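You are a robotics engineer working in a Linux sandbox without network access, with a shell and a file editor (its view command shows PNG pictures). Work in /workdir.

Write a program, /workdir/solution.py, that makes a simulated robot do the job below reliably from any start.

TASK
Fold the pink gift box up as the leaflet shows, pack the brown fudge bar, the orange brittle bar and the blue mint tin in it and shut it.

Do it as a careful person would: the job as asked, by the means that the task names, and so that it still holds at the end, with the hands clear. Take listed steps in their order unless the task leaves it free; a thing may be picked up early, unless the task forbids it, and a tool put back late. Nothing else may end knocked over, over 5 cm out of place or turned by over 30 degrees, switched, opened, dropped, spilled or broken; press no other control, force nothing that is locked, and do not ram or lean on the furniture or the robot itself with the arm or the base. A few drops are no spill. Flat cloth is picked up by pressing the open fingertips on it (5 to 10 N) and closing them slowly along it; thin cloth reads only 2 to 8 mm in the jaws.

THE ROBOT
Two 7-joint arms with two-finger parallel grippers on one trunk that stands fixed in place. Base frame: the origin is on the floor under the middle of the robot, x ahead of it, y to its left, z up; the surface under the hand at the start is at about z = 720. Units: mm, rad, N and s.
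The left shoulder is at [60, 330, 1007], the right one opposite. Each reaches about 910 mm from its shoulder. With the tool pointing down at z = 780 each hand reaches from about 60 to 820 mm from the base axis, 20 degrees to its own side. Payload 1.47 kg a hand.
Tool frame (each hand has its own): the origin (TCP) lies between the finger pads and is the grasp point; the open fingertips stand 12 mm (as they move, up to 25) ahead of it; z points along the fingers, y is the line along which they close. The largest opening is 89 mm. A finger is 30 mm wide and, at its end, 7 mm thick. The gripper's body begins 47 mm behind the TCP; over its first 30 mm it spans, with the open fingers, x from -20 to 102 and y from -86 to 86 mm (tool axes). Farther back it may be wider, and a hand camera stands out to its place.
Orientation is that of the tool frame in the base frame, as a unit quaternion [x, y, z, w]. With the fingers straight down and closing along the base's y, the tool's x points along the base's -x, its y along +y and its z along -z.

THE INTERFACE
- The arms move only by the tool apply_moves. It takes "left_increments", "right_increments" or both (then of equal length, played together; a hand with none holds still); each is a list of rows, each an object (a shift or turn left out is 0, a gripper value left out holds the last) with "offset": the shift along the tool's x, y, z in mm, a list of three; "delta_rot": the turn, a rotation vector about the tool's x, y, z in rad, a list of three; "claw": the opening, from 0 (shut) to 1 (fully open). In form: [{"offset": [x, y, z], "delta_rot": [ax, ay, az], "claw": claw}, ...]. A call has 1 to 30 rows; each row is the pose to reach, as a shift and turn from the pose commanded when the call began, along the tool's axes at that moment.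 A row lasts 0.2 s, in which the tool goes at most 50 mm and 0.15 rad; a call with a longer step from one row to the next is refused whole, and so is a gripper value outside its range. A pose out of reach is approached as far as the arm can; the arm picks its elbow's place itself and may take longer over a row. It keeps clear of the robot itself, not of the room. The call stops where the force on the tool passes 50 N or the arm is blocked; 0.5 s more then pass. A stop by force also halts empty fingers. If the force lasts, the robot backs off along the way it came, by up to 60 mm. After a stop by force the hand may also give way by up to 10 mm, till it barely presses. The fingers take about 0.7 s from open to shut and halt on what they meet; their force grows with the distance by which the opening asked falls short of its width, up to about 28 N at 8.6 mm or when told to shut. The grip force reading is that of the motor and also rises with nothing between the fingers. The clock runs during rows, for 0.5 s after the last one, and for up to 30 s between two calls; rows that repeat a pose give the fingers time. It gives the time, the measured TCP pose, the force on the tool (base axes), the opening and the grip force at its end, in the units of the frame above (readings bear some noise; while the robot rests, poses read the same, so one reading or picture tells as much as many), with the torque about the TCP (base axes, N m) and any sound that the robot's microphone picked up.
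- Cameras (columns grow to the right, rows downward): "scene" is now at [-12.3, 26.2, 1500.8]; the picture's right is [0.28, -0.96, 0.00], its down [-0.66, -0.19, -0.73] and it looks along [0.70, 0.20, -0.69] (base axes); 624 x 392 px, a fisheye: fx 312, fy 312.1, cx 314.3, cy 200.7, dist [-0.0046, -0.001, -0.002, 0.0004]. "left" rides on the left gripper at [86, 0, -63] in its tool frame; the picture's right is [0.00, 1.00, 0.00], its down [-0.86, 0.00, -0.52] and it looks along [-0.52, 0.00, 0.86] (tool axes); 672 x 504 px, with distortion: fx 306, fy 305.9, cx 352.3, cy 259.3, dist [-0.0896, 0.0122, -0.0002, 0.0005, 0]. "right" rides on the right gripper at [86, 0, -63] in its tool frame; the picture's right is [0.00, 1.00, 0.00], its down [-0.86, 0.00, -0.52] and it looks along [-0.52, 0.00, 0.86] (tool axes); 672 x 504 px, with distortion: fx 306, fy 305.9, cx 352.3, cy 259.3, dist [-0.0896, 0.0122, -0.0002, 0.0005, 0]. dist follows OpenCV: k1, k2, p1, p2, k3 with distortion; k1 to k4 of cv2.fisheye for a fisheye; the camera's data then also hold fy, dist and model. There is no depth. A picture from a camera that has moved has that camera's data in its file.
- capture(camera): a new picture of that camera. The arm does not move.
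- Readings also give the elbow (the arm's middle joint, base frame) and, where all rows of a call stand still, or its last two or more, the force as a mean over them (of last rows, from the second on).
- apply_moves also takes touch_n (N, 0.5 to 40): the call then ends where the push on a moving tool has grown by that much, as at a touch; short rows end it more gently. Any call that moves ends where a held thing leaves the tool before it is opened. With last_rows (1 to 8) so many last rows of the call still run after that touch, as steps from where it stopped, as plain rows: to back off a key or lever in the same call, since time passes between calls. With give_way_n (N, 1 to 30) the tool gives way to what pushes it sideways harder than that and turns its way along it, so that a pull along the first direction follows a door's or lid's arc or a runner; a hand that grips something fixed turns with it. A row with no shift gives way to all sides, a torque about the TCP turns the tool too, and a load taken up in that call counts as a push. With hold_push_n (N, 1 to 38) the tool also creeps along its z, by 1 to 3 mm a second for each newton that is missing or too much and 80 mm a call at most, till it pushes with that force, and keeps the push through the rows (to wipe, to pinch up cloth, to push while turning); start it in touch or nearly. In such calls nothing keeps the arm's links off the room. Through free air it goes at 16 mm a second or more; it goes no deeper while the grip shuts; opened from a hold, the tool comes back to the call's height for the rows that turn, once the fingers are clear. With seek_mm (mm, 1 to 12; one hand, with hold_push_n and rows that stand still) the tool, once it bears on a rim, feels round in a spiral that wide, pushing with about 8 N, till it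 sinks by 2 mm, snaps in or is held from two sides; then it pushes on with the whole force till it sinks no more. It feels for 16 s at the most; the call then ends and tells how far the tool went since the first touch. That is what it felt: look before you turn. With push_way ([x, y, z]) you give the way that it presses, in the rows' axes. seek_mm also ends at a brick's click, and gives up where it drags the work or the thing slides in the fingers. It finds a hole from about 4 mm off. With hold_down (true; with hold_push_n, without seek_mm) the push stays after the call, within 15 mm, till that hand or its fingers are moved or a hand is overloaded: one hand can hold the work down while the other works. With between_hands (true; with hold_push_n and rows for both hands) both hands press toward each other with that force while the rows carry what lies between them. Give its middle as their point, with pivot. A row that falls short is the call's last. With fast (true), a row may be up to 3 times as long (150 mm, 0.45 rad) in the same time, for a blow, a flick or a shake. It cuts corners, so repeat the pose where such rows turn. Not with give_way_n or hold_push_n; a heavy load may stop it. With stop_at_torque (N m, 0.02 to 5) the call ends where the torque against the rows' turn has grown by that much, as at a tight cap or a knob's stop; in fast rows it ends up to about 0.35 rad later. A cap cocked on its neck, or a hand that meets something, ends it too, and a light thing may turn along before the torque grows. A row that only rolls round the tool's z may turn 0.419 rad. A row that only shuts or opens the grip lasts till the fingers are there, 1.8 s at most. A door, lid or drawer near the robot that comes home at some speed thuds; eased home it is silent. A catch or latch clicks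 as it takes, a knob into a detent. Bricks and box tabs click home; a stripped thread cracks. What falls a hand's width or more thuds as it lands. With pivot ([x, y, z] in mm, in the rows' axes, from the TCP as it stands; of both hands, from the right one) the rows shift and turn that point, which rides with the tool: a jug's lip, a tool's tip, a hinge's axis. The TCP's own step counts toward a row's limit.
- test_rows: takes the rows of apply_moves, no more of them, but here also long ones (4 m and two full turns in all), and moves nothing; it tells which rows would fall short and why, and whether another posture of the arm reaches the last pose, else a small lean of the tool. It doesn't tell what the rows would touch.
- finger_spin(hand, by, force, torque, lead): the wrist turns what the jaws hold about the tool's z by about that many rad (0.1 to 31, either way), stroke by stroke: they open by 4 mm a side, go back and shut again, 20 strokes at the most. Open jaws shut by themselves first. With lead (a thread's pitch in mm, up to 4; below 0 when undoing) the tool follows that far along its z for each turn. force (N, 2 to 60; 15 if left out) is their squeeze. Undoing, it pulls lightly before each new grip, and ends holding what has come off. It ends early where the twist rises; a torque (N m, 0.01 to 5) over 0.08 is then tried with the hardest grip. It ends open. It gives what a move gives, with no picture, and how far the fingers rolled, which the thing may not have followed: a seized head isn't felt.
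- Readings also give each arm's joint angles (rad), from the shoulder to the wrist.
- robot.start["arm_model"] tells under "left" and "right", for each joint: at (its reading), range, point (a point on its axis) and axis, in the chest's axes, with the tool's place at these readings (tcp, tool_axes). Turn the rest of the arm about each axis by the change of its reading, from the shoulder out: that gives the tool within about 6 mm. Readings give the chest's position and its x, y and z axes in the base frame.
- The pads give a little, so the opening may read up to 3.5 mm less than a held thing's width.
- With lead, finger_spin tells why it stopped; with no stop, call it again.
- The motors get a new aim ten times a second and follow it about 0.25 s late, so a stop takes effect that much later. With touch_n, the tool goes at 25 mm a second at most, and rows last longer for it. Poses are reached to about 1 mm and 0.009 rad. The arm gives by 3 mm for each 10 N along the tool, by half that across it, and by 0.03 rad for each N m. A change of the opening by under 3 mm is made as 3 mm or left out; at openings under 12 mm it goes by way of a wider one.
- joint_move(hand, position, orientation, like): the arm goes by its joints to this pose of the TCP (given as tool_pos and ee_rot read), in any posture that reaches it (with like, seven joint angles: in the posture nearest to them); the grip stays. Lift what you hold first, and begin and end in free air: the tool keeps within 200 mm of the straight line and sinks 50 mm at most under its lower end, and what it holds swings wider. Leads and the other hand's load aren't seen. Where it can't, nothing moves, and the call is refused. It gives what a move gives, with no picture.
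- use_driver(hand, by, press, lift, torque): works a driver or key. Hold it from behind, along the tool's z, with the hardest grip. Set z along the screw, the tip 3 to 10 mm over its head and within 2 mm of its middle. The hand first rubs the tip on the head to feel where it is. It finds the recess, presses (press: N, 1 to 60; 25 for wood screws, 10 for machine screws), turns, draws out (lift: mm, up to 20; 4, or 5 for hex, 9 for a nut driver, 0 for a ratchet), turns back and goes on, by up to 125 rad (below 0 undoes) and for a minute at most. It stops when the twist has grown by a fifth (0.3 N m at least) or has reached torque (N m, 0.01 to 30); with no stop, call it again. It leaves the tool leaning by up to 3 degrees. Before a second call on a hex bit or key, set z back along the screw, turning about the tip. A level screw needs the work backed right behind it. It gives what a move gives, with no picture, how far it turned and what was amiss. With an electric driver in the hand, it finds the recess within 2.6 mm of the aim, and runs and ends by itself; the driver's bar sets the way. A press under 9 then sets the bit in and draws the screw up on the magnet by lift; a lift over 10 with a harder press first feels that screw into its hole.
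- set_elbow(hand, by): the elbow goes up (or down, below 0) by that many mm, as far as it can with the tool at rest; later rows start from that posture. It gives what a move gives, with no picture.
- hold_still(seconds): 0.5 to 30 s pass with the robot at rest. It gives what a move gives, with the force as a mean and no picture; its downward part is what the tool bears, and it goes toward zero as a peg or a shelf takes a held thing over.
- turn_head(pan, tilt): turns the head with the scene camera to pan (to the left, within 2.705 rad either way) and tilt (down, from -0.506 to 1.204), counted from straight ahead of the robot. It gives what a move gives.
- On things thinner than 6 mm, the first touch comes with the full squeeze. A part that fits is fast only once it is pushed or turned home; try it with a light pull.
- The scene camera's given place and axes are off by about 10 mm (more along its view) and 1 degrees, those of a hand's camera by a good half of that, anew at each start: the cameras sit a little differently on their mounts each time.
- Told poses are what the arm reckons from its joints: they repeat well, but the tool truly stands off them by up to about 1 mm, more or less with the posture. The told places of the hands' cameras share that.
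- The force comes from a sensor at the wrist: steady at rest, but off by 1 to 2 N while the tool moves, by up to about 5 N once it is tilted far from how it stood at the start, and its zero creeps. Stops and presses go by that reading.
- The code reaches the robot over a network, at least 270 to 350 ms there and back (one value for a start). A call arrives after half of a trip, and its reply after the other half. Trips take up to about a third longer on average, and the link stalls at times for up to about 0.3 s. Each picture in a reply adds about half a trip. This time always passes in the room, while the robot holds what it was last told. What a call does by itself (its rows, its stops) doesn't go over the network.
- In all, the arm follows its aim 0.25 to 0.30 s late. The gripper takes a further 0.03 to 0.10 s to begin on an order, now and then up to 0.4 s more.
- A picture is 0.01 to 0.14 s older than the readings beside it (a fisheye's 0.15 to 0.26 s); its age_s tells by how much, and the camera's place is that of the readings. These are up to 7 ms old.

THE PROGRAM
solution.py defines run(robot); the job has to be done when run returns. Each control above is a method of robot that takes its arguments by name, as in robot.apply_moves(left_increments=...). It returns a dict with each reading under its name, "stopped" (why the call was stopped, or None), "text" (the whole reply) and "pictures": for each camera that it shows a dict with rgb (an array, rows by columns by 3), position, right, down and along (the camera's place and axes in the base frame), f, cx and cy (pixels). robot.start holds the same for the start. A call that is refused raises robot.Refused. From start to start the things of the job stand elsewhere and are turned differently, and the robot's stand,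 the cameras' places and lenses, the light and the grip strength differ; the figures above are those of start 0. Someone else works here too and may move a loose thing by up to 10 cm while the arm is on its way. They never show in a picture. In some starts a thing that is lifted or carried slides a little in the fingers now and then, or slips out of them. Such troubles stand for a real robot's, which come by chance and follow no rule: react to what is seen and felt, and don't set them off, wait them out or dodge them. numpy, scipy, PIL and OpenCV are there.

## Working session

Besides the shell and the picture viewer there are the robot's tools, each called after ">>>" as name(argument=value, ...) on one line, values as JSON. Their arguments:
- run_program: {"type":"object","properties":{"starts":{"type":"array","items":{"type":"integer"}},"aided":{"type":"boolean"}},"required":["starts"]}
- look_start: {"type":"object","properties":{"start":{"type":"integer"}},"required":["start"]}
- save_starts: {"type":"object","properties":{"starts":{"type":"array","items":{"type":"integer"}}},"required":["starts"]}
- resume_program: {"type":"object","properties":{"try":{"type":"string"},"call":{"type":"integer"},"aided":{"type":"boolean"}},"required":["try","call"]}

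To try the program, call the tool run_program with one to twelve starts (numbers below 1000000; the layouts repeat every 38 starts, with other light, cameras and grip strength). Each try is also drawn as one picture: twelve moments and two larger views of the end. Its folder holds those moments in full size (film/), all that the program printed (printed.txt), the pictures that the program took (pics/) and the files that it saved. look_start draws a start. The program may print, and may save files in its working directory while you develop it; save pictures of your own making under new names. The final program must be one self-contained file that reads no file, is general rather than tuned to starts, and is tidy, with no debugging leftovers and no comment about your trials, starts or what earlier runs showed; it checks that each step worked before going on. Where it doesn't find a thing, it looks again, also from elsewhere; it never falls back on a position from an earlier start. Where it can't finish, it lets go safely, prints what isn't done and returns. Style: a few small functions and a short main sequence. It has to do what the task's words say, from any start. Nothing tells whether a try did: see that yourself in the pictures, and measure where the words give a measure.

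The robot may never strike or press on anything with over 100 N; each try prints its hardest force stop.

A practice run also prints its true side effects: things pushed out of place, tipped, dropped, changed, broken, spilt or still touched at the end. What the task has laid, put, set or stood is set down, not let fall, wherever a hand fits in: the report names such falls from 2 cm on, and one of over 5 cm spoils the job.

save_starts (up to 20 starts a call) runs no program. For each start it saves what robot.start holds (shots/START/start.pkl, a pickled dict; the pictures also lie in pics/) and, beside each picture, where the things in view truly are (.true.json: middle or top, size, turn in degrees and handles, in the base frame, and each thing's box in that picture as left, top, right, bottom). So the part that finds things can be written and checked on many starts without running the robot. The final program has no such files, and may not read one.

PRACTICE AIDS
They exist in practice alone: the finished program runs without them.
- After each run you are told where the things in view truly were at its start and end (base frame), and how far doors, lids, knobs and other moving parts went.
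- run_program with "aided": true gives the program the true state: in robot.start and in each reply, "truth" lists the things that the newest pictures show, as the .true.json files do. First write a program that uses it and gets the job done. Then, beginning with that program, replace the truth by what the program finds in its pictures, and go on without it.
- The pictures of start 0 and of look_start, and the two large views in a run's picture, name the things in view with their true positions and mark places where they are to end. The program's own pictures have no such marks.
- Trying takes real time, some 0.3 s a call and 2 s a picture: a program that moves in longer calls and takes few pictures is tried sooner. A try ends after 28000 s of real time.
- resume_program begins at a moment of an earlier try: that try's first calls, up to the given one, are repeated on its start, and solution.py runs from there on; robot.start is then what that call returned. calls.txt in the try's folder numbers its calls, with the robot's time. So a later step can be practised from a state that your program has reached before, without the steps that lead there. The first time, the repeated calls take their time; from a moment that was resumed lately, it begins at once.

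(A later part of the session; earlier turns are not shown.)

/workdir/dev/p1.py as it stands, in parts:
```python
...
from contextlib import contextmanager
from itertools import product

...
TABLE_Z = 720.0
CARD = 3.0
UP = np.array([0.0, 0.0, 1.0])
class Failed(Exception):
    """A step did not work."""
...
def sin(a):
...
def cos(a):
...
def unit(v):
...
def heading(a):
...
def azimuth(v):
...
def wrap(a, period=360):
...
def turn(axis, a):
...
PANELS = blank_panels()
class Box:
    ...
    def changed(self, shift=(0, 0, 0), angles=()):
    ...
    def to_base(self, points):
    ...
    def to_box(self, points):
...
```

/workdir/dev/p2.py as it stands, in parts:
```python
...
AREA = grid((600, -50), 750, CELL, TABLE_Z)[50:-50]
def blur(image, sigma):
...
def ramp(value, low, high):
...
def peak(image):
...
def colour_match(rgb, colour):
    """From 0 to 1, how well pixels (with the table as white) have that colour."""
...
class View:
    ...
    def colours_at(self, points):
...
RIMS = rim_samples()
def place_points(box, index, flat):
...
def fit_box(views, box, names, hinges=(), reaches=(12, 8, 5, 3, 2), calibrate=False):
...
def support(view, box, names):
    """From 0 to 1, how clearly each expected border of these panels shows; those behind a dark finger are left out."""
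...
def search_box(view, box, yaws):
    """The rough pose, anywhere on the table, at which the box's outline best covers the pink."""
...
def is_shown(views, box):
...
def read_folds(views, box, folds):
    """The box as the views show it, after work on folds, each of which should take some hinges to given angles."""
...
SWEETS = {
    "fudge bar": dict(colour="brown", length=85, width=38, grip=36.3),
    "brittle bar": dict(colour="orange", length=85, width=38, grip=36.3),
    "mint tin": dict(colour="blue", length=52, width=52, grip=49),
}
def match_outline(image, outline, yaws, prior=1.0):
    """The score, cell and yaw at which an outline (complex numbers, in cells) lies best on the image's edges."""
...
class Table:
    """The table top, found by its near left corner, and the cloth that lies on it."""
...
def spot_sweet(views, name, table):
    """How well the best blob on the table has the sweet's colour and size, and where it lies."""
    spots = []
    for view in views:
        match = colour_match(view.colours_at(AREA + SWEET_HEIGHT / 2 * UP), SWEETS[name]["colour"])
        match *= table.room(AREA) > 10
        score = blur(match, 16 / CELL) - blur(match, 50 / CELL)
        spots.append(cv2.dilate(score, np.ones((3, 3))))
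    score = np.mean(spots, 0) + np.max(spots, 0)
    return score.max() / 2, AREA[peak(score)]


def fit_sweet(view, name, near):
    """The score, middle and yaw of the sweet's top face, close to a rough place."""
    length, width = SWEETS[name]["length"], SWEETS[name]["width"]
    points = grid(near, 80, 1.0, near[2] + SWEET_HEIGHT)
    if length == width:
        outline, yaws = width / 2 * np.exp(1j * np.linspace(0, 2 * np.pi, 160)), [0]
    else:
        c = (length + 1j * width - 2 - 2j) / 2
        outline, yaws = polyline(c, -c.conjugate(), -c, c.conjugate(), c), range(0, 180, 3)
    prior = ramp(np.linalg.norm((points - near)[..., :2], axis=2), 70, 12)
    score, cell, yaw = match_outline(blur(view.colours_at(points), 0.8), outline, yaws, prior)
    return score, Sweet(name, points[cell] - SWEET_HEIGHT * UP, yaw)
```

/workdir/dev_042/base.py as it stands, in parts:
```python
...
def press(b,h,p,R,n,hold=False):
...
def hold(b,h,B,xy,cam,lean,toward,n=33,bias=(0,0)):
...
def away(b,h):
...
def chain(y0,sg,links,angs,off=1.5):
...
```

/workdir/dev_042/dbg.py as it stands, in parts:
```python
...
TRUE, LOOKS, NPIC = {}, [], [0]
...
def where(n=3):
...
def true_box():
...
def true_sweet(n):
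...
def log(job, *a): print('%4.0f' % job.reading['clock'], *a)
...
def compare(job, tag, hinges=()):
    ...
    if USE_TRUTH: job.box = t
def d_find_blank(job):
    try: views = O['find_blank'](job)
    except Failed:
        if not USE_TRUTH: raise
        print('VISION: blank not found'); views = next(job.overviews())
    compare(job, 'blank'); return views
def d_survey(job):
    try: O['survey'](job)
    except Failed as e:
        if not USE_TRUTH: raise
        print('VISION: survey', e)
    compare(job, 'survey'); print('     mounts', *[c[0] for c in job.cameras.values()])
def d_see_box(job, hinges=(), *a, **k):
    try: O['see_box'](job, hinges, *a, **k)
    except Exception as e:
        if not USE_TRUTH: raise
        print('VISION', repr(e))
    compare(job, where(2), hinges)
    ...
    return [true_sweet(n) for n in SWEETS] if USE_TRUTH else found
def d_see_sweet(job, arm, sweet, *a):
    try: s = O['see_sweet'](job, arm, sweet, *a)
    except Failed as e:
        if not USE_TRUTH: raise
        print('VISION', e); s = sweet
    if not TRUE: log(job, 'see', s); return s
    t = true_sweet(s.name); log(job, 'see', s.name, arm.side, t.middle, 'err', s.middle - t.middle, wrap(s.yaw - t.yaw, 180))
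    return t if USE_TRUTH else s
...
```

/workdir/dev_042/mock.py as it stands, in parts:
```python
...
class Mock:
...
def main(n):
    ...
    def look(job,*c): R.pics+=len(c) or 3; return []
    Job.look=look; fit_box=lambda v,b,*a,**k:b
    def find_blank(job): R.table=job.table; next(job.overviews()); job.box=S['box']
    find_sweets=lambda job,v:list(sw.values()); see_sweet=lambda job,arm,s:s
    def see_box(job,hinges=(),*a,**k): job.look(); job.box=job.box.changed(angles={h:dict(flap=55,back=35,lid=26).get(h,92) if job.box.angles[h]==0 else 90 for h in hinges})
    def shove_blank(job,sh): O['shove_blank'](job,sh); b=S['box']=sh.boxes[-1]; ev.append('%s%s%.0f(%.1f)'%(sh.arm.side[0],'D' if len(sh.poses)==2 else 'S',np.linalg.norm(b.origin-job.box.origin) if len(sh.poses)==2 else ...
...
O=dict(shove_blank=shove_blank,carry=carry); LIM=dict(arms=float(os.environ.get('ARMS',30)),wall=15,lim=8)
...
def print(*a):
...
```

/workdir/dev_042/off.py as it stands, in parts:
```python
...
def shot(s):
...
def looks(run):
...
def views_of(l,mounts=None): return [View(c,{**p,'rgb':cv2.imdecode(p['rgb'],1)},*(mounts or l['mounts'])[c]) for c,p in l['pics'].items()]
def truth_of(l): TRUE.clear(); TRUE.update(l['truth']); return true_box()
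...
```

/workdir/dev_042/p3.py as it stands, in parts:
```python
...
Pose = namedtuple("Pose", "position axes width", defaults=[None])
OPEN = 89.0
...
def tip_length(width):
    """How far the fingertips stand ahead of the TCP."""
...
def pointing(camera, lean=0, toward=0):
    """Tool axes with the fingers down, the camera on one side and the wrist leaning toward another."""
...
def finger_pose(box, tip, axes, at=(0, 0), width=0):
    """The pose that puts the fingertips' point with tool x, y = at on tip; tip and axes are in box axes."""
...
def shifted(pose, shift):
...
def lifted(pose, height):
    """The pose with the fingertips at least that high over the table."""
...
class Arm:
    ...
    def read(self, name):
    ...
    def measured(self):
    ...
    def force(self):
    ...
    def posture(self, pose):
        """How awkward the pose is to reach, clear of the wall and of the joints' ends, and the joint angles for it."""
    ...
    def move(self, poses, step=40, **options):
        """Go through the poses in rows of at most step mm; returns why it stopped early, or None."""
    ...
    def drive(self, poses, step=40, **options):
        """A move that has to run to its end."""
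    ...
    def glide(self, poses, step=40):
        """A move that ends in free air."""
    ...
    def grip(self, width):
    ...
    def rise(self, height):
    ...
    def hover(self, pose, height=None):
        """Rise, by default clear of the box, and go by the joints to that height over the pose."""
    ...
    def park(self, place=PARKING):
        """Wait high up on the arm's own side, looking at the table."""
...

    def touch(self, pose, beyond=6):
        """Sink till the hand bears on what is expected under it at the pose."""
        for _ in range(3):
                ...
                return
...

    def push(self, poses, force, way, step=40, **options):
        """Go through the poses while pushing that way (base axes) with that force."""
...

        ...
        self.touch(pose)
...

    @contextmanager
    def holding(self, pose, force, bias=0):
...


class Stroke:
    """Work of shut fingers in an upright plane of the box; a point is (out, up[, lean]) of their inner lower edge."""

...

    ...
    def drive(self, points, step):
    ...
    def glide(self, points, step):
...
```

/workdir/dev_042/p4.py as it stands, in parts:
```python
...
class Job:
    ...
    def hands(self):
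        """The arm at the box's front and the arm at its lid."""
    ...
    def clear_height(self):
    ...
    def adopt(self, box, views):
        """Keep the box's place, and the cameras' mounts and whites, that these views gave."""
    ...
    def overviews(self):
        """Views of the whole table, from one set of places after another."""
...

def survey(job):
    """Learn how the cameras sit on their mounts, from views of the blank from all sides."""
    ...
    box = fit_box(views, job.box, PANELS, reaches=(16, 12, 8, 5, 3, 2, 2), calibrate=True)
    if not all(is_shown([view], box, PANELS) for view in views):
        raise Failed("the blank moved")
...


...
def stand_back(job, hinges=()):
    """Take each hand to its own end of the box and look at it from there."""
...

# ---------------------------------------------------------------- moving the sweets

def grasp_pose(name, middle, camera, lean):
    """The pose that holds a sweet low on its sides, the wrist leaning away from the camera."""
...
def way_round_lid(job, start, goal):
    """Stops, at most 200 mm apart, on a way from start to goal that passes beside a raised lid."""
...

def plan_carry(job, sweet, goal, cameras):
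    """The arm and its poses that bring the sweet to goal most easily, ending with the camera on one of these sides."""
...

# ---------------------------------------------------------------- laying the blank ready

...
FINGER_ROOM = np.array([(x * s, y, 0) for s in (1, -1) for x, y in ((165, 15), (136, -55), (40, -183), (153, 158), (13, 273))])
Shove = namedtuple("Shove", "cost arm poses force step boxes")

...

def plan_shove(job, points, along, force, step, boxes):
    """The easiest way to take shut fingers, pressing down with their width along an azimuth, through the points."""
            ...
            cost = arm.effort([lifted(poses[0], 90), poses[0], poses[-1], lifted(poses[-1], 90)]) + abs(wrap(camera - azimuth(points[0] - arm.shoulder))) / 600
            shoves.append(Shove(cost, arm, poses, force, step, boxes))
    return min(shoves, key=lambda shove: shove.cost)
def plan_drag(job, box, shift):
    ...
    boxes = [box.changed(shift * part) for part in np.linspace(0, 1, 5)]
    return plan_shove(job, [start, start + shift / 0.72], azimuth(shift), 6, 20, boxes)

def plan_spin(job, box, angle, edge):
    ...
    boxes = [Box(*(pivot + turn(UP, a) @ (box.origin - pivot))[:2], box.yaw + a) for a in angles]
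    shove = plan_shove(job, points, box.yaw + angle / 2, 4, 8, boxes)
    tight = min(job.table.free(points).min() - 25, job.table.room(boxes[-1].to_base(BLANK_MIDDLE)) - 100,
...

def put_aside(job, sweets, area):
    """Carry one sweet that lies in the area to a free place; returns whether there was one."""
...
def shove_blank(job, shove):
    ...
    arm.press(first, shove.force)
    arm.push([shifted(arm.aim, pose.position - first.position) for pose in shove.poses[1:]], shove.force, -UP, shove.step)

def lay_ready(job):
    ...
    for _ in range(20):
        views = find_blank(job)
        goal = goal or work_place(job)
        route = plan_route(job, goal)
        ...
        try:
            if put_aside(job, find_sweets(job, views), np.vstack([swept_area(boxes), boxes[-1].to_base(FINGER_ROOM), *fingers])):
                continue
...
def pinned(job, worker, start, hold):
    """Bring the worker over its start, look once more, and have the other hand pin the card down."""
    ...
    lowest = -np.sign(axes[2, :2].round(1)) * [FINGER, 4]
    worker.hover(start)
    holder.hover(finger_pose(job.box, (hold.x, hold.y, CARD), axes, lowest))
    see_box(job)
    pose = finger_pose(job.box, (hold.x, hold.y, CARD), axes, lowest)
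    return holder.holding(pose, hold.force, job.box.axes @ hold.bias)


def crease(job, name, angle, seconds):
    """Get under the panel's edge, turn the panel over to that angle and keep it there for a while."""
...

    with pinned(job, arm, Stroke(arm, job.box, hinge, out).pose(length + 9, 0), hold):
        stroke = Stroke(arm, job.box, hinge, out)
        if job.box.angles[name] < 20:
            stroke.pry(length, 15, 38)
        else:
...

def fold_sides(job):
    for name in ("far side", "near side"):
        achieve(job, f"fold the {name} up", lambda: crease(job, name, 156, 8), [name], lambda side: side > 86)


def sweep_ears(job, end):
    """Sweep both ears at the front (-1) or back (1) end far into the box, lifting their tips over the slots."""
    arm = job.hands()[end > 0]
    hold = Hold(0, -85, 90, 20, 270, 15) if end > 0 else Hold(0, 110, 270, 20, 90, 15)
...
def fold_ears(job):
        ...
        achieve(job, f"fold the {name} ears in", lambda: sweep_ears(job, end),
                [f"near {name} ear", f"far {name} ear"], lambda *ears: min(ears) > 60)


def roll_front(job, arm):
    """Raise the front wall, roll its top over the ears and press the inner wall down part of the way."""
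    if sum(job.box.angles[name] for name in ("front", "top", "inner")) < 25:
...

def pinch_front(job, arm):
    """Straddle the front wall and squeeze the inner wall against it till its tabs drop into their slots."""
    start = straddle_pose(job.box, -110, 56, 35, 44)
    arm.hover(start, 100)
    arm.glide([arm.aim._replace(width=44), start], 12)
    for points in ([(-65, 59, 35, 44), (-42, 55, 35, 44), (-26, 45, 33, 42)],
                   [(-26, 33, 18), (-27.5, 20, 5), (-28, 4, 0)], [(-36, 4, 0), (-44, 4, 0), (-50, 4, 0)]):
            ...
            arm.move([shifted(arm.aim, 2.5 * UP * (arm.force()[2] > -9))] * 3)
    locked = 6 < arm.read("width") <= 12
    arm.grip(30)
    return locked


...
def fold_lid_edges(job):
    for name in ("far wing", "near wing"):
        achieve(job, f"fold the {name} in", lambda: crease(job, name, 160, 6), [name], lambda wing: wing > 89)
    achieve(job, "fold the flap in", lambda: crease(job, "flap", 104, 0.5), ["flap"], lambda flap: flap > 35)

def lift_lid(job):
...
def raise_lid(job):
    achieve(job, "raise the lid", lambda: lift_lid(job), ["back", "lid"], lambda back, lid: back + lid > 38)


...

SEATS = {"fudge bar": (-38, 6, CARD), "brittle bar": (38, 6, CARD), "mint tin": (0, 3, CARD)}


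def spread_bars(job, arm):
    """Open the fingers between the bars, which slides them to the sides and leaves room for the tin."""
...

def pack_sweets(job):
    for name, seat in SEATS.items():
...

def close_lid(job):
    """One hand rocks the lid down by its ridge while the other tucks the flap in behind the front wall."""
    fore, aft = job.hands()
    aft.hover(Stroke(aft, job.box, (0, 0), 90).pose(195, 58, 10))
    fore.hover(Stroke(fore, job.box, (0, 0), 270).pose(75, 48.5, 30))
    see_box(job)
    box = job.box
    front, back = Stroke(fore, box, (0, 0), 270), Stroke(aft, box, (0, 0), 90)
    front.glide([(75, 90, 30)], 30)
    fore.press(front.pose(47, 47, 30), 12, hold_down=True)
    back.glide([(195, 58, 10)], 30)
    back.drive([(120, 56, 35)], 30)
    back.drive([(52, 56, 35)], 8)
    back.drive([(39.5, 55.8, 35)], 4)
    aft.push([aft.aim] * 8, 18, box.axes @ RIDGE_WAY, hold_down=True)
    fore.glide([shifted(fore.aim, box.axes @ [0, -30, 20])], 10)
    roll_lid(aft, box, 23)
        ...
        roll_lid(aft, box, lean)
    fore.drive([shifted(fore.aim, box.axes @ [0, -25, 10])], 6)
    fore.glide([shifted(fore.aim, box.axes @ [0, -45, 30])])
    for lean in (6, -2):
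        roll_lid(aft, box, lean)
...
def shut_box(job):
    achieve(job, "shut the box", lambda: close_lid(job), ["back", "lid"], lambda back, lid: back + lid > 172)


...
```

View /workdir/pics/m.png

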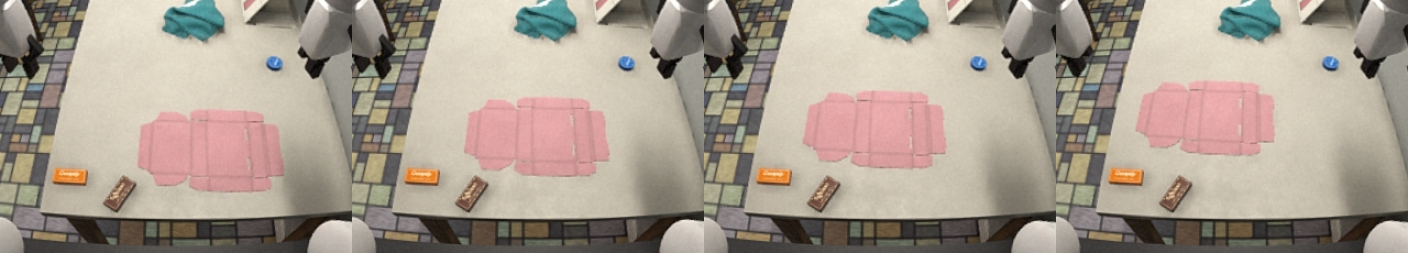

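```bash
cd /workdir && cat > /tmp/ed.py <<'E'
def cut(s,a,b,new):
    i=s.index(a); j=s.index(b,i); return s[:i]+new+s[j:]
def rep(s,a,b):
    assert s.count(a)==1,(a,s.count(a)); return s.replace(a,b)
def load(n): return open('/workdir/dev/%s.py'%n).read()
def save(n,s): open('/workdir/dev/%s.py'%n,'w').write(s)
E
cp /tmp/ed.py dev/ed.py; python3 - <<'E'
exec(open('/workdir/dev/ed.py').read())
s=load('p2')
s=rep(s,'''    prior = ramp(np.linalg.norm((points - near)[..., :2], axis=2), 70, 12)
    score, cell, yaw = match_outline(blur(view.colours_at(points), 0.8), outline, yaws, prior)
''','''    rgb = view.colours_at(points)
    prior = ramp(np.linalg.norm((points - near)[..., :2], axis=2), 70, 20)
    prior *= ramp(blur(colour_match(rgb, SWEETS[name]["colour"]), 12), 0.02, 0.2)
    score, cell, yaw = match_outline(blur(rgb, 0.8), outline, yaws, prior)
''')
save('p2',s)

s=load('p3')
s=cut(s,'    @contextmanager','class Stroke','''    def relieve(self, force, way, free, bias=0):
        """Keep pushing and give way along the free directions till only bias is left there; returns the shift."""
        total = np.zeros(3)
        for _ in range(2):
            shift = free @ ((self.force() + bias) @ free) / 1.25
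            if np.linalg.norm(shift) > 3:
                shift *= min(1, 7 / np.linalg.norm(shift))
                self.push([shifted(self.aim, shift)] * 4, force, way, hold_down=True)
                total += shift
        return total

    @contextmanager
    def holding(self, pose, force, bias=0):
        """Pin the work down at the pose, with no sideways force on it but bias."""
        self.press(pose, force, hold_down=True)
        shift = self.relieve(force, -UP, np.eye(3, 2), bias)
        yield
        self.move([shifted(self.aim, 0.4 * force * UP - shift)], 8)


''')
save('p3',s)

s=load('p4')
s=cut(s,'def find_blank','def survey','''def find_box(job):
    """Search the table for the box, as far folded as it is; returns the views that show it."""
    flat = not any(job.box.angles.values())
    for views in job.overviews():
        box = search_box(views[0], job.box, job.box.yaw + (np.arange(0, 360, 4) if flat else np.arange(-60, 61, 4)))
        box = fit_box(views, box, PANELS, reaches=(30, 30, 20, 12, 8, 5, 3, 2), calibrate=flat)
        if is_shown(views, box):
            job.adopt(box, views)
            return views
    raise Failed("the box was not found")


def find_sweets(job, names, overviews):
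    """Search the table for these sweets, in one overview after another."""
    found = {}
    for views in overviews:
        for name in set(names) - set(found):
            near = spot_sweet(views, name, job.table)
            score, sweet = max((fit_sweet(view, name, near) for view in views), key=lambda fit: fit[0])
            if score > 0.35:
                found[name] = sweet
        if len(found) == len(names):
            return [found[name] for name in names]
    raise Failed(f"the {' and the '.join(set(names) - set(found))} could not be found")


def see_sweet(job, arm, sweet):
    """The sweet as the hand's camera shows it, close to where it is thought to be."""
    score, sweet = fit_sweet(job.look(arm.side)[0], sweet.name, sweet.middle)
    if score < 0.35:
        raise Failed(f"the {sweet.name} is not under the hand")
    return sweet


''')
s=rep(s,'is_shown([view], box, PANELS)','is_shown([view], box)')
s=cut(s,'def see_box','# ---------------------------------------------------------------- moving the sweets','''def stand_back(job):
    """Take each hand to its own end of the box."""
    for arm in sorted(job.arms, key=lambda arm: arm.aim.position[2]):
        arm.rise(job.clear_height())
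    for arm, y, camera in zip(job.hands(), (-130, 150), (270, 90)):
        arm.hover(finger_pose(job.box, (0, y, 140), pointing(camera)))


def stand_over(job):
    """Take one hand, open, over the box and the other away."""
    fore, aft = job.hands()
    aft.park()
    fore.hover(finger_pose(job.box, (0, -10, 140), pointing(270)))
    fore.grip(OPEN)


def see_box(job, stand, folds=()):
    """Update the box's place and these folds from a stand, searching for it if it has gone; returns the views."""
    for _ in range(3):
        stand(job)
        views = job.look()
        box = read_folds(views, job.box, folds)
        if is_shown(views, box):
            job.box = box
            return views
        find_box(job)
    raise Failed("the box could not be made out")


def check_box(job, *cameras):
    """Make sure that the box still lies where it was last seen."""
    views = job.look(*cameras)
    box = fit_box(views, job.box, PANELS)
    if not is_shown(views, box) or np.linalg.norm(box.origin - job.box.origin) > 8 or abs(box.yaw - job.box.yaw) > 4:
        raise Failed("the box has moved")


def achieve(job, what, action, folds, done):
    """Repeat the action till it has run through and the pictures show the folds' angles as done."""
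    for _ in range(4):
        trouble = None
        try:
            action()
        except Failed as reason:
            trouble = reason
        see_box(job, stand_back, folds)
        if not trouble and done(*(job.box.angles[name] for fold in folds for name in fold)):
            return
        print(f"Trying again to {what}: {trouble or 'the card did not stay so'}")
    raise Failed(f"could not {what}")


''')
s=cut(s,'def plan_carry','# ---------------------------------------------------------------- laying','''def crowding(pose, width, points):
    """From 0 to 1, how much these points are in the way of a hand that is open for that width."""
    x, y, z = ((points - pose.position) @ pose.axes).T
    fingers = (z < 25) & (abs(x) < 20) & (abs(y) < width / 2 + 30 - 0.45 * z)
    body = (z < -40) & (abs(x - 40) < 70) & (abs(y) < 90)
    return min(1, np.sum(np.where(z < -40, body, fingers)) / 20)


def plan_carry(job, sweet, goal, cameras):
    """The arm and its poses that bring the sweet to goal most easily, ending with the camera on one of these sides."""
    way = way_round_lid(job, sweet.middle, goal)
    sides = range(0, 360, 30) if sweet.name == "mint tin" else (sweet.yaw, sweet.yaw + 180)
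    rims = place_points(job.box, *RIMS[:2])
    rims = rims[rims[:, 2] > TABLE_Z + 2 * CARD]

    def hindrance(pose):
        return 3 * crowding(pose, SWEETS[sweet.name]["width"], rims)

    def plan(arm, lean):
        def best_roll(middle, bearing, choice):
            poses = {wrap(camera - bearing): grasp_pose(sweet.name, middle, camera, lean) for camera in choice}
            return min(poses, key=lambda roll: abs(roll) / 400 + arm.posture(poses[roll])[0] + hindrance(poses[roll]))

        bearings = azimuth((way - arm.shoulder).T)
        rolls = np.linspace(best_roll(way[0], bearings[0], sides), best_roll(goal, bearings[-1], cameras), len(way))
        poses = [grasp_pose(sweet.name, *stop, lean) for stop in zip(way, bearings + rolls)]
        effort = arm.effort([*poses, lifted(poses[0], job.clear_height())])
        return effort + hindrance(poses[0]) + abs(lean - 3) / 30, arm, poses

    return min((plan(arm, lean) for arm in job.arms for lean in (0, 20, -20, 35)), key=lambda plan: plan[0])[1:]


def pick_up(job, arm, sweet, pose):
    """Look at the sweet from above the planned pose and take it where it really lies; returns the pose of the grip."""
    size = SWEETS[sweet.name]
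    arm.hover(pose)
    arm.glide([lifted(pose, 70)._replace(width=size["width"] + 24)] * 3)
    seen = see_sweet(job, arm, sweet)
    twist = turn(UP, wrap(seen.yaw - sweet.yaw, 180))
    pose = Pose(seen.middle + twist @ (pose.position - sweet.middle), twist @ pose.axes)
    for spare in (24, 7):
        arm.glide([lifted(pose, 50)._replace(width=size["width"] + spare)] * 2)
        if arm.lower(pose):
            break
    else:
        raise Failed(f"the fingers have no room beside the {sweet.name}")
    again = see_sweet(job, arm, seen)
    if np.linalg.norm(again.middle - seen.middle) > 12 or abs(wrap(again.yaw - seen.yaw, 180)) > 12:
        raise Failed(f"the {sweet.name} has moved")
    arm.grip(size["grip"])
    if not holds(arm, sweet.name):
        arm.grip(size["width"] + spare)
        raise Failed(f"the {sweet.name} was not gripped")
    return pose


def holds(arm, name):
    return arm.read("finger_force") > 1 and abs(arm.read("width") - SWEETS[name]["width"]) < 3


def bring(job, arm, name, poses):
    """Take the held sweet through the poses, low over the table, to above the last of them."""
    for pose in poses:
        arm.hover(pose, 75)
        if not holds(arm, name):
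            raise Failed(f"the {name} slipped out")


def set_down(arm, name, pose):
    """Lower the sweet to the pose, feeling for room beside it if something is in the way, and let go."""
    along = unit(pose.axes[:, 0] * [1, 1, 0])
    for aside in (0, 3, -3, 6, -6):
        goal = shifted(pose, aside * along - UP)
        arm.glide([shifted(goal, 46 * UP)], 12)
        if arm.lower(goal, 7):
            arm.grip(SWEETS[name]["width"] + 6)
            return
    raise Failed(f"there is no room for the {name}")


def carry(job, sweet, goal, cameras):
    """Take the sweet to goal; if it cannot be set down there, put it back."""
    arm, poses = plan_carry(job, sweet, goal, cameras)
    poses[0] = pick_up(job, arm, sweet, poses[0])
    try:
        bring(job, arm, sweet.name, poses[1:])
        if goal[2] > TABLE_Z:
            check_box(job, arm.side)
        set_down(arm, sweet.name, poses[-1])
    except Failed:
        if holds(arm, sweet.name):
            bring(job, arm, sweet.name, poses[-2::-1])
            set_down(arm, sweet.name, poses[0])
        raise


''')
s=rep(s,'Shove = namedtuple("Shove", "cost arm poses force step boxes")','Shove = namedtuple("Shove", "cost arm poses force boxes")')
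s=rep(s,'def plan_shove(job, points, along, force, step, boxes)','def plan_shove(job, points, along, force, boxes)')
s=rep(s,'Shove(cost, arm, poses, force, step, boxes)','Shove(cost, arm, poses, force, boxes)')
s=rep(s,'shift / 0.72], azimuth(shift), 6, 20, boxes)','shift / 0.8], azimuth(shift), 6, boxes)')
s=rep(s,'angle / 2, 4, 8, boxes)','angle / 2, 4, boxes)')
s=rep(s,'-UP, shove.step)','-UP, 8)')
s=rep(s,'''        views = find_blank(job)
''','''        sweets = find_sweets(job, SWEETS, chain([find_box(job)], job.overviews()))
''')
s=rep(s,'put_aside(job, find_sweets(job, views), ','put_aside(job, sweets, ')
s=rep(s,'''    worker.hover(start)
    holder.hover(finger_pose(job.box, (hold.x, hold.y, CARD), axes, lowest))
    see_box(job)
    pose = finger_pose(job.box, (hold.x, hold.y, CARD), axes, lowest)
''','''    pose = finger_pose(job.box, (hold.x, hold.y, CARD), axes, lowest)
    worker.hover(start)
    holder.hover(pose)
    check_box(job, worker.side, holder.side)
''')
s=rep(s,'''    with pinned(job, arm, Stroke(arm, job.box, hinge, out).pose(length + 9, 0), hold):
        stroke = Stroke(arm, job.box, hinge, out)
''','''    stroke = Stroke(arm, job.box, hinge, out)
    with pinned(job, arm, stroke.pose(length + 9, 0), hold):
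''')
s=cut(s,'def fold_sides','def sweep_ears','''def fold_sides(job):
    for side in ("far", "near"):
        fold = {f"{side} side": 95, f"{side} front ear": -42, f"{side} back ear": -42}
        achieve(job, f"fold the {side} side up", lambda: crease(job, f"{side} side", 156, 8),
                [fold], lambda wall, *ears: wall > 86)


''')
s=rep(s,'''[f"near {name} ear", f"far {name} ear"], lambda''','''[{f"{side} {name} ear": 85} for side in ("near", "far")], lambda''')
s=rep(s,'''    locked = 6 < arm.read("width") <= 12
    arm.grip(30)
    return locked
''','''    thickness = arm.read("width")
    arm.grip(30)
    arm.rise(70)
    if not 6 < thickness <= 12:
        raise Failed("the inner wall did not go home")
''')
s=rep(s,'''            pinch_front(job, arm)
            arm.rise(70)

    achieve(job, "lock the front wall", fold, ["front", "top", "inner"], lambda front, *_: front > 78)
''','''            pinch_front(job, arm)

    locked = {"front": 89, "top": 80, "inner": 99}
    achieve(job, "lock the front wall", fold, [locked], lambda front, *rest: front > 72)
    job.box = job.box.changed(angles={**locked, "near front ear": 90, "far front ear": 90})
''')
s=rep(s,'''            roll_front(job, arm)
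''','''            if job.box.angles["front"] < 72:
                roll_front(job, arm)
''')
s=rep(s,'[name], lambda wing','[{name: 96}], lambda wing')
s=rep(s,'["flap"], lambda','[{"flap": 58}], lambda')
s=rep(s,'lift_lid(job), ["back", "lid"], lambda back','lift_lid(job),\n            [{"back": 34, "lid": 23}], lambda back')
s=rep(s,'(-38, 6, CARD), "brittle bar": (38, 6, CARD), "mint tin": (0, 3, CARD)','(-38, 4.5, CARD), "brittle bar": (38, 4.5, CARD), "mint tin": (0, 3, CARD)')
s=cut(s,'def pack_sweets','def close_lid','''def look_inside(job):
    """The sweets that lie flat on the box's floor."""
    view = next(view for view in see_box(job, stand_over) if view.camera == job.hands()[0].side)
    seats = job.box.to_base(list(SEATS.values()))
    fits = [max((fit_sweet(view, name, seat) for seat in seats), key=lambda fit: fit[0]) for name in SWEETS]
    return {sweet.name: sweet for score, sweet in fits if score > 0.45}


def is_seated(box, sweet):
    """Whether the sweet lies where it leaves room for the others and for the flap."""
    x, y, _ = box.to_box(sweet.middle) - SEATS[sweet.name]
    if sweet.name == "mint tin":
        return abs(x) < 12 and abs(y) < 18
    outward = x * np.sign(SEATS[sweet.name][0])
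    return -5 < outward < 20 and -5.5 < y < 8 and abs(wrap(sweet.yaw - box.yaw - 90, 180)) < 10


def pack_next(job, name, inside):
    """Do the next thing that this sweet needs to get to its seat."""
    seat, cameras = SEATS[name], [270]
    if name == "mint tin":
        far, near = (job.box.to_box(inside[bar].middle)[0] for bar in ("fudge bar", "brittle bar"))
        if near - far < 94:
            return spread_bars(job, job.hands()[0])
        seat, cameras = np.add(seat, [(far + near) / 2, 0, 0]), [0, 180]
    job.hands()[0].park()
    sweet = inside.get(name) or find_sweets(job, [name], job.overviews())[0]
    carry(job, sweet, job.box.to_base(seat), [azimuth(job.box.axes @ heading(a)) for a in cameras])


def pack_sweets(job):
    for _ in range(14):
        inside = look_inside(job)
        missing = [name for name in SEATS if name not in inside or not is_seated(job.box, inside[name])]
        if not missing:
            return
        try:
            pack_next(job, missing[0], inside)
        except Failed as reason:
            print(f"Trying again to pack the {missing[0]}: {reason}")
    raise Failed(f"could not pack the {missing[0]}")


def roll_lid(arm, box, lean):
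    """Rock the fingers that pin the lid's ridge to that lean, which the lid then takes."""
    pivot = box.to_box(arm.aim.position + arm.aim.axes @ [7, 0, tip_length(0)])
    now = np.degrees(np.arccos(-arm.aim.axes[2, 2]))
    leans = [*np.linspace(now, lean, int(abs(lean - now) / 2.5) + 2)[1:], lean]
    arm.push([finger_pose(box, pivot, pointing(90, a, 90), (7, 0)) for a in leans],
             RIDGE_FORCE, box.axes @ RIDGE_WAY, hold_down=True)


''')
s=rep(s,'''"mint tin": (0, 3, CARD)}
''','''"mint tin": (0, 3, CARD)}
RIDGE_WAY = np.array([0, -sin(12), -cos(12)])
RIDGE_FORCE = 21
''')
s=rep(s,'''    aft.hover(Stroke(aft, job.box, (0, 0), 90).pose(195, 58, 10))
    fore.hover(Stroke(fore, job.box, (0, 0), 270).pose(75, 48.5, 30))
    see_box(job)
    box = job.box
    front, back = Stroke(fore, box, (0, 0), 270), Stroke(aft, box, (0, 0), 90)
''','''    box = job.box
    front, back = Stroke(fore, box, (0, 0), 270), Stroke(aft, box, (0, 0), 90)
    fore.hover(front.pose(75, 48.5, 30))
    aft.hover(back.pose(195, 58, 10))
    check_box(job, fore.side)
    fore.grip(0)
''')
s=rep(s,'''    aft.push([aft.aim] * 8, 18, box.axes @ RIDGE_WAY, hold_down=True)
''','''    aft.push([aft.aim] * 8, RIDGE_FORCE, box.axes @ RIDGE_WAY, hold_down=True)
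    aft.relieve(RIDGE_FORCE, box.axes @ RIDGE_WAY, box.axes[:, :1])
''')
s=rep(s,'''    fore.drive([shifted(fore.aim, box.axes @ [0, -25, 10])], 6)
''','''    fore.drive([shifted(fore.aim, -9 * UP)], 4)
    roll_lid(aft, box, 9)
    fore.drive([shifted(fore.aim, box.axes @ [0, -25, 10])], 6)
''')
s=rep(s,'for lean in (6, -2):','for lean in (4, -2):')
s=rep(s,'close_lid(job), ["back", "lid"], lambda back, lid: back + lid > 172)','close_lid(job),\n            [{"back": 87, "lid": 95, "flap": 85}], lambda back, lid, flap: back + lid > 175)')
save('p4',s)
s=load('p1'); s=rep(s,'from itertools import product','from itertools import chain, product'); save('p1',s)
s=load('p2'); s=rep(s,'return score.max() / 2, AREA[peak(score)]','return AREA[peak(score)]')
s=rep(s,'''"""How well the best blob on the table has the sweet's colour and size, and where it lies."""''','''"""Where on the table a blob best has the sweet's colour and size."""'''); save('p2',s)

s=load('dbg')
s=cut(s,'def d_find_blank','def d_survey','''def d_find_box(job):
    views = O['find_box'](job); compare(job, 'blank'); return views
''')
s=cut(s,'def d_see_box','def d_see_sweet','''def d_see_box(job, stand, folds=()):
    views = O['see_box'](job, stand, folds); compare(job, where(1), [n for f in folds for n in f]); return views
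def d_find_sweets(job, names, *a):
    found = O['find_sweets'](job, names, *a)
    log(job, 'sweets', *['%s%s' % (s.name[0], (s.middle - (true_sweet(s.name).middle if TRUE else 0))[:2].round()) for s in found])
    return found
def d_look_inside(job):
    r = O['look_inside'](job); log(job, 'inside', *['%s%s%d' % (n[0], job.box.to_box(s.middle)[:2].round(), wrap(s.yaw - job.box.yaw - 90, 180)) + (' t%s' % true_box().to_box(true_sweet(n).middle).round() if TRUE else '') for n, s in r.items()]); return r
def d_set_down(arm, name, pose):
    if TRUE:
        arm.job.look(arm.side); p = arm.measured(); log(arm.job, 'inhand', name, (true_sweet(name).middle + 8 * UP - p.position) @ p.axes - [0, 0, tip_length(arm.read('width'))])
    O['set_down'](arm, name, pose)
''')
s=rep(s,"    if not TRUE: log(job, 'see', s); return s","    if not TRUE: log(job, 'see', *s); return s")
save('dbg',s)
E
cat dev/mock.py dev/mockall.sh
```

```text
import pickle,json,time,sys,traceback,os
exec(''.join(open('/workdir/dev/p%d.py'%i).read() for i in (1,2,3,4)))
np.set_printoptions(precision=1,suppress=True,linewidth=200)
def caps(m,q,chest,w):
    t,P,A=arm_shape(m,q); P=P+chest; p=t.position+chest; T=lambda *a:p+t.axes@np.array(a,float)
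    fa=P[4]+A[4]*250*np.sign((P[3]-P[4])@A[4])
    segs=[(P[0],P[2],55),(P[3],fa,48),(fa,P[4],45),(P[4],P[6],45),(P[6]-t.axes[:,2]*110,T(0,0,-120),42),(T(0,-30-w/3,-70),T(0,30+w/3,-70),24),(T(30,0,-75),T(85,0,-68),22),(T(0,0,-40),T(0,0,10),15)]
    return np.vstack([np.c_[np.linspace(a,b,8),np.full(8,r)] for a,b,r in segs])
class Mock:
    class Refused(Exception): pass
    def __init__(s,n):
        st=pickle.load(open(f'/workdir/shots/{n}/start.pkl','rb')); s.start=st; s.T={}
        for c in ('scene','left','right'):
            for t in json.load(open(f'/workdir/shots/{n}/pics/000_{c}.true.json'))['things']: s.T[t['name']]=t
        s.m={h:{k:np.array(v) for k,v in st['arm_model'][h].items()} for h in ('left','right')}
        s.q={h:np.array(st[h+'_joint angles']) for h in s.m}; s.w={h:89. for h in s.m}; s.chest=np.array(st['chest position']); s.t=0; s.log={}; s.table=None; s.pics=0
    def pose(s,h): return shifted(arm_shape(s.m[h],s.q[h])[0],s.chest)
    def reply(s,stopped=None):
        r=dict(stopped=stopped,text='',clock=s.t); s.t+=0.9
        for h in s.m:
            p=s.pose(h); r.update({h+'_tool_pos':p.position,h+'_ee_rot':Rotation.from_matrix(p.axes).as_quat(),h+'_ft_force':np.zeros(3),h+'_width':s.w[h]+1,h+'_finger_force':6})
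        return r
    def check(s,h):
        st=[f.name for f in traceback.extract_stack()]; i=st.index('run'); tag=st[i+1]; where='/'.join(x for x in st[i+2:-3] if x not in('achieve','<lambda>'))+':'+h[0]
        a,b=(caps(s.m[k],s.q[k],s.chest,s.w[k]) for k in s.m)
        d=(np.linalg.norm(a[:,None,:3]-b[:,:3],axis=2)-a[:,3:]-b[:,3]).min(); c=np.vstack([a[8:],b[8:]])
        for k,v in (('arms',d),('wall',(s.table.to_wall(c[:,:3])-c[:,3]).min()),('lim',100*np.min((s.q[h][:,None]-s.m[h]['range'])*[1,-1]))):
            if v<s.log.get((tag,k),(1e9,))[0]: s.log[tag,k]=(v,where)
    def joint_move(s,hand,position,orientation,like):
        q0=s.q[hand]; z=min(s.pose(hand).position[2],position[2]); lo=1e9
        for t in np.linspace(0,1,14)[1:]: s.q[hand]=q0+t*(np.array(like)-q0); s.check(hand); lo=min(lo,s.pose(hand).position[2])
        if lo<z-22 and lo<830: print('   sink %.0f to %.0f'%(z-lo,lo),[f.name for f in traceback.extract_stack()][-6:-3])
        s.t+=1.5+np.abs(like-q0).max(); return s.reply()
    def apply_moves(s,touch_n=None,**kw):
        h='left' if 'left_increments' in kw else 'right'; rows=kw[h+'_increments']; p0=s.pose(h); json.dumps(kw); assert len(rows)<=30
        for k,r in enumerate(rows):
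            g=Pose(p0.position+p0.axes@r['offset']-s.chest,p0.axes@Rotation.from_rotvec(r['delta_rot']).as_matrix()); s.t+=0.2
            if 'claw' in r: s.w[h]=89*r['claw']; assert 0<=r['claw']<=1
            for _ in range(12):
                t,P,A=arm_shape(s.m[h],s.q[h]); e=np.r_[(g.position-t.position)/300,t.axes@rotation_between(t,g)]
                if np.linalg.norm(e)<1e-4: break
                J=np.c_[np.cross(A,t.position-P)/300,A].T; s.q[h]=s.q[h]+J.T@np.linalg.solve(J@J.T+1e-5*np.eye(6),e)
            else: print('   SHORT',[f.name for f in traceback.extract_stack()][-7:-3])
            if k%3==0 or k==len(rows)-1: s.check(h)
            p=s.pose(h)
            if touch_n and (p.position+p.axes@[0,0,tip_length(s.w[h])])[2]-15*abs(p.axes[2,0])<720.5: return s.reply('touch')
        return s.reply()
    def hold_still(s,seconds): s.t+=seconds; return s.reply()
    def turn_head(s,**k): return s.reply()
def main(n):
    global find_blank,find_sweets,see_sweet,see_box,shove_blank,carry,fit_box,is_shown,work_place
    R=Mock(n); t=R.T['pink gift box']; S=dict(box=Box(*t['centre'][:2],t['yaw'])); ev=[]
    sw={k:Sweet(k,np.r_[R.T[x]['centre'][:2],720.],R.T[x]['yaw']) for k,x in zip(SWEETS,('brown fudge bar','orange brittle bar','blue mint tin'))}
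    def look(job,*c): R.pics+=len(c) or 3; return []
    Job.look=look; fit_box=lambda v,b,*a,**k:b
    def find_blank(job): R.table=job.table; next(job.overviews()); job.box=S['box']
    find_sweets=lambda job,v:list(sw.values()); see_sweet=lambda job,arm,s:s
    def see_box(job,hinges=(),*a,**k): job.look(); job.box=job.box.changed(angles={h:dict(flap=55,back=35,lid=26).get(h,92) if job.box.angles[h]==0 else 90 for h in hinges})
    def shove_blank(job,sh): O['shove_blank'](job,sh); b=S['box']=sh.boxes[-1]; ev.append('%s%s%.0f(%.1f)'%(sh.arm.side[0],'D' if len(sh.poses)==2 else 'S',np.linalg.norm(b.origin-job.box.origin) if len(sh.poses)==2 else b.yaw-job.box.yaw,sh.cost))
    def carry(job,s,goal,cams,*a): 
        p=plan_carry(job,s,goal,cams); ev.append('%s:%s%d'%(p[0].side[0],s.name[0],round(np.degrees(np.arcsin(p[1][0].axes[2,0]))))+('>%d,%d'%tuple(goal[:2]) if len(cams)>2 else '')); r=O['carry'](job,s,goal,cams,*a); sw[s.name]=Sweet(s.name,goal,azimuth(p[1][-1].axes[:,0])); return r
    t0=time.time(); run(R); b=S['box']
    print(n,'%d,%d,%d'%(*t['centre'][:2],t['yaw']),'-> %d,%d,%d'%(*b.origin[:2],wrap(b.yaw)),*ev,'t=%d pics=%d'%(R.t,R.pics))
    for (tag,k),(v,w) in R.log.items():
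        if v<LIM[k]: print('     ',tag,k,round(v),w)
O=dict(shove_blank=shove_blank,carry=carry); LIM=dict(arms=float(os.environ.get('ARMS',30)),wall=15,lim=8)
_p=print
def print(*a):
    if 'is folded' not in str(a[0]): _p(*a,flush=True)
for n in map(int,sys.argv[1:]): main(n)
cd /workdir; (ARMS=5 python3 dev/mock.py $(seq 0 18) > /tmp/m1.txt 2>&1 & ARMS=5 python3 dev/mock.py $(seq 19 37) > /tmp/m2.txt 2>&1; wait); cat /tmp/m1.txt /tmp/m2.txt | uniq | grep -v 'wall.*overviews/park/hover:l' | grep -B1 -v '^[0-9]' | grep -v '^--' | cut -c1-170 | head -60; grep -E '^(24|33) ' /tmp/m2.txt
```

```bash
cd /workdir && python3 - <<'E'
exec(open('/workdir/dev/ed.py').read())
s=load('p3')
s=rep(s,'''    def touch(self, pose''','''    def lower(self, pose, slack=3):
        """Sink to the pose unless something is felt in the way; returns whether the hand got there."""
        self.move([pose], 2.5, touch_n=3)
        return self.measured().position[2] < pose.position[2] + slack

    def touch(self, pose''')
save('p3',s)
s=load('mock')
s=rep(s,'global find_blank,','global find_box,check_box,look_inside,spread_bars,')
s=rep(s,'def find_blank(job)','def find_box(job)')
s=rep(s,'find_sweets=lambda job,v:list(sw.values());','find_sweets=lambda job,names,ov:(next(ov),[sw[k] for k in names])[1]; check_box=lambda job,*c:job.look(*c); is_shown=lambda *a:True;')
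s=cut(s,'    def see_box','    def shove_blank','''    def see_box(job,stand,folds=()):
        stand(job); job.look()
        for f in folds: job.box=job.box.changed(angles=f)
    def look_inside(job): see_box(job,stand_over); return {k:v for k,v in sw.items() if v.middle[2]>721}
    def spread_bars(job,arm):
        O['spread_bars'](job,arm)
        for k,x in zip(SWEETS,(-50,50)): sw[k]=sw[k]._replace(middle=job.box.to_base((x,5,3)))
''')
s=rep(s,'O=dict(','O=dict(spread_bars=spread_bars,')
s=rep(s,"s.w[h]+1,","s.w[h]+1 if s.w[h] else 9.5,")
save('mock',s)
E
python3 dev/mock.py 0 11; (bash dev/mockall.sh > /tmp/mockall.txt 2>&1 &) ; cat > /tmp/a.py <<'E'
exec(open('/workdir/dev/off.py').read())
for run in (0,2,11,21,25,30):
  L=looks('042_start%d'%run); print('==',run,end=' '); T=Table(views_of(L[0])[0]); T0=Table(shot(run)[1][0]); print('table',T.corner,T.yaw,'%.2f'%T.score,T0.corner,T0.yaw,'%.2f'%T0.score)
  lo=[1,1,1]; sh=1; ins=[]; outs=[]; see=[]
  for l in L:
    t=truth_of(l)
    if 'find_blank' in l['tag']:
        V=views_of(l); b=fit_box(V,t,PANELS,reaches=(30,20,12,8,5,3,2),calibrate=True); sh=min(sh,np.concatenate([support(v,b,PANELS) for v in V]).mean())
        for i,n in enumerate(SWEETS): near=spot_sweet(V,n,T); lo[i]=min(lo[i],max(fit_sweet(v,n,near)[0] for v in V))
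    elif l['tag'].endswith('see_sweet'):
        v=views_of(l)[0]; s=min((true_sweet(n) for n in SWEETS),key=lambda s:np.linalg.norm(s.middle-l['reading'][v.camera+'_tool_pos'])); see.append(fit_sweet(v,s.name,s.middle+[8,8,0])[0])
    elif l['tag'].endswith('pack_sweets'):
        v=views_of(l)[0]
        for n in SWEETS: (ins if abs(t.to_box(true_sweet(n).middle)).max()<60 else outs).append(max(fit_sweet(v,n,t.to_base(x))[0] for x in SEATS.values()))
  print('shown %.2f'%sh,'sweets',np.array(lo)*100,'see %.2f'%min(see),'in %.2f out %.2f'%(min(ins+[1]),max(outs+[0])))
E
python3 /tmp/a.py
```

```text
   sink 57 to 763 ['carry', 'carry', 'bring']
0 578,-157,162 -> 530,-20,-180 r:f0>310,20 r:b0>320,-120 rS18(-0.3) rD154(-0.1) l:f0 r:b20 r:m20 t=957 pics=98
      fold_ears arms 13 sweep_ears/drive/move:r
      fold_front arms 8 fold/roll_front/drive/drive/move:l
      pack_sweets lim -55 pack_next/carry/carry/bring/hover/rise/move:r
11 546,-45,-70 -> 536,12,0 r:b0>430,-260 rS50(0.0) rS20(-0.2) rD170(0.3) l:f0 r:b0 r:m-20 t=949 pics=98
      fold_ears arms 13 sweep_ears/drive/move:l
      fold_front arms 8 fold/roll_front/drive/drive/move:r
      pack_sweets wall 8 pack_next/carry/carry/pick_up/hover:r
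== 0 table [229.8 308.3 720. ] 4.0 0.76 [229.8 313.3 720. ] 4.0 0.79
shown 0.89 sweets [80.1 82.4 53.5] see 0.73 in 0.70 out 0.00
== 2 table [225.3 320.2 720. ] -1.0 0.76 [230.3 320.2 720. ] -1.0 0.65
shown 0.90 sweets [72.1 54.7 58.5] see 0.76 in 0.66 out 0.00
== 11 table [265.7 376.2 720. ] 7.0 0.74 [265.7 381.2 720. ] 7.0 0.65
shown 0.77 sweets [68.8 61.8 53.7] see 0.77 in 1.00 out 0.00
== 21 table [190. 260. 720.] 0.0 0.74 [185. 275. 720.] 0.0 0.74
shown 0.93 sweets [79.5 81.7 80.9] see 0.79 in 0.64 out 0.11
== 25 table [200.7 246.2 720. ] 7.0 0.76 [200.7 251.2 720. ] 7.0 0.77
shown 0.93 sweets [76.4 61.6 59.3] see 0.75 in 1.00 out 0.00
== 30 table [289.7 303.9 720. ] 3.0 0.62 [289.7 308.9 720. ] 3.0 0.57
shown 0.89 sweets [63.6 50.7 50.7] see 0.78 in 0.63 out -0.00
```

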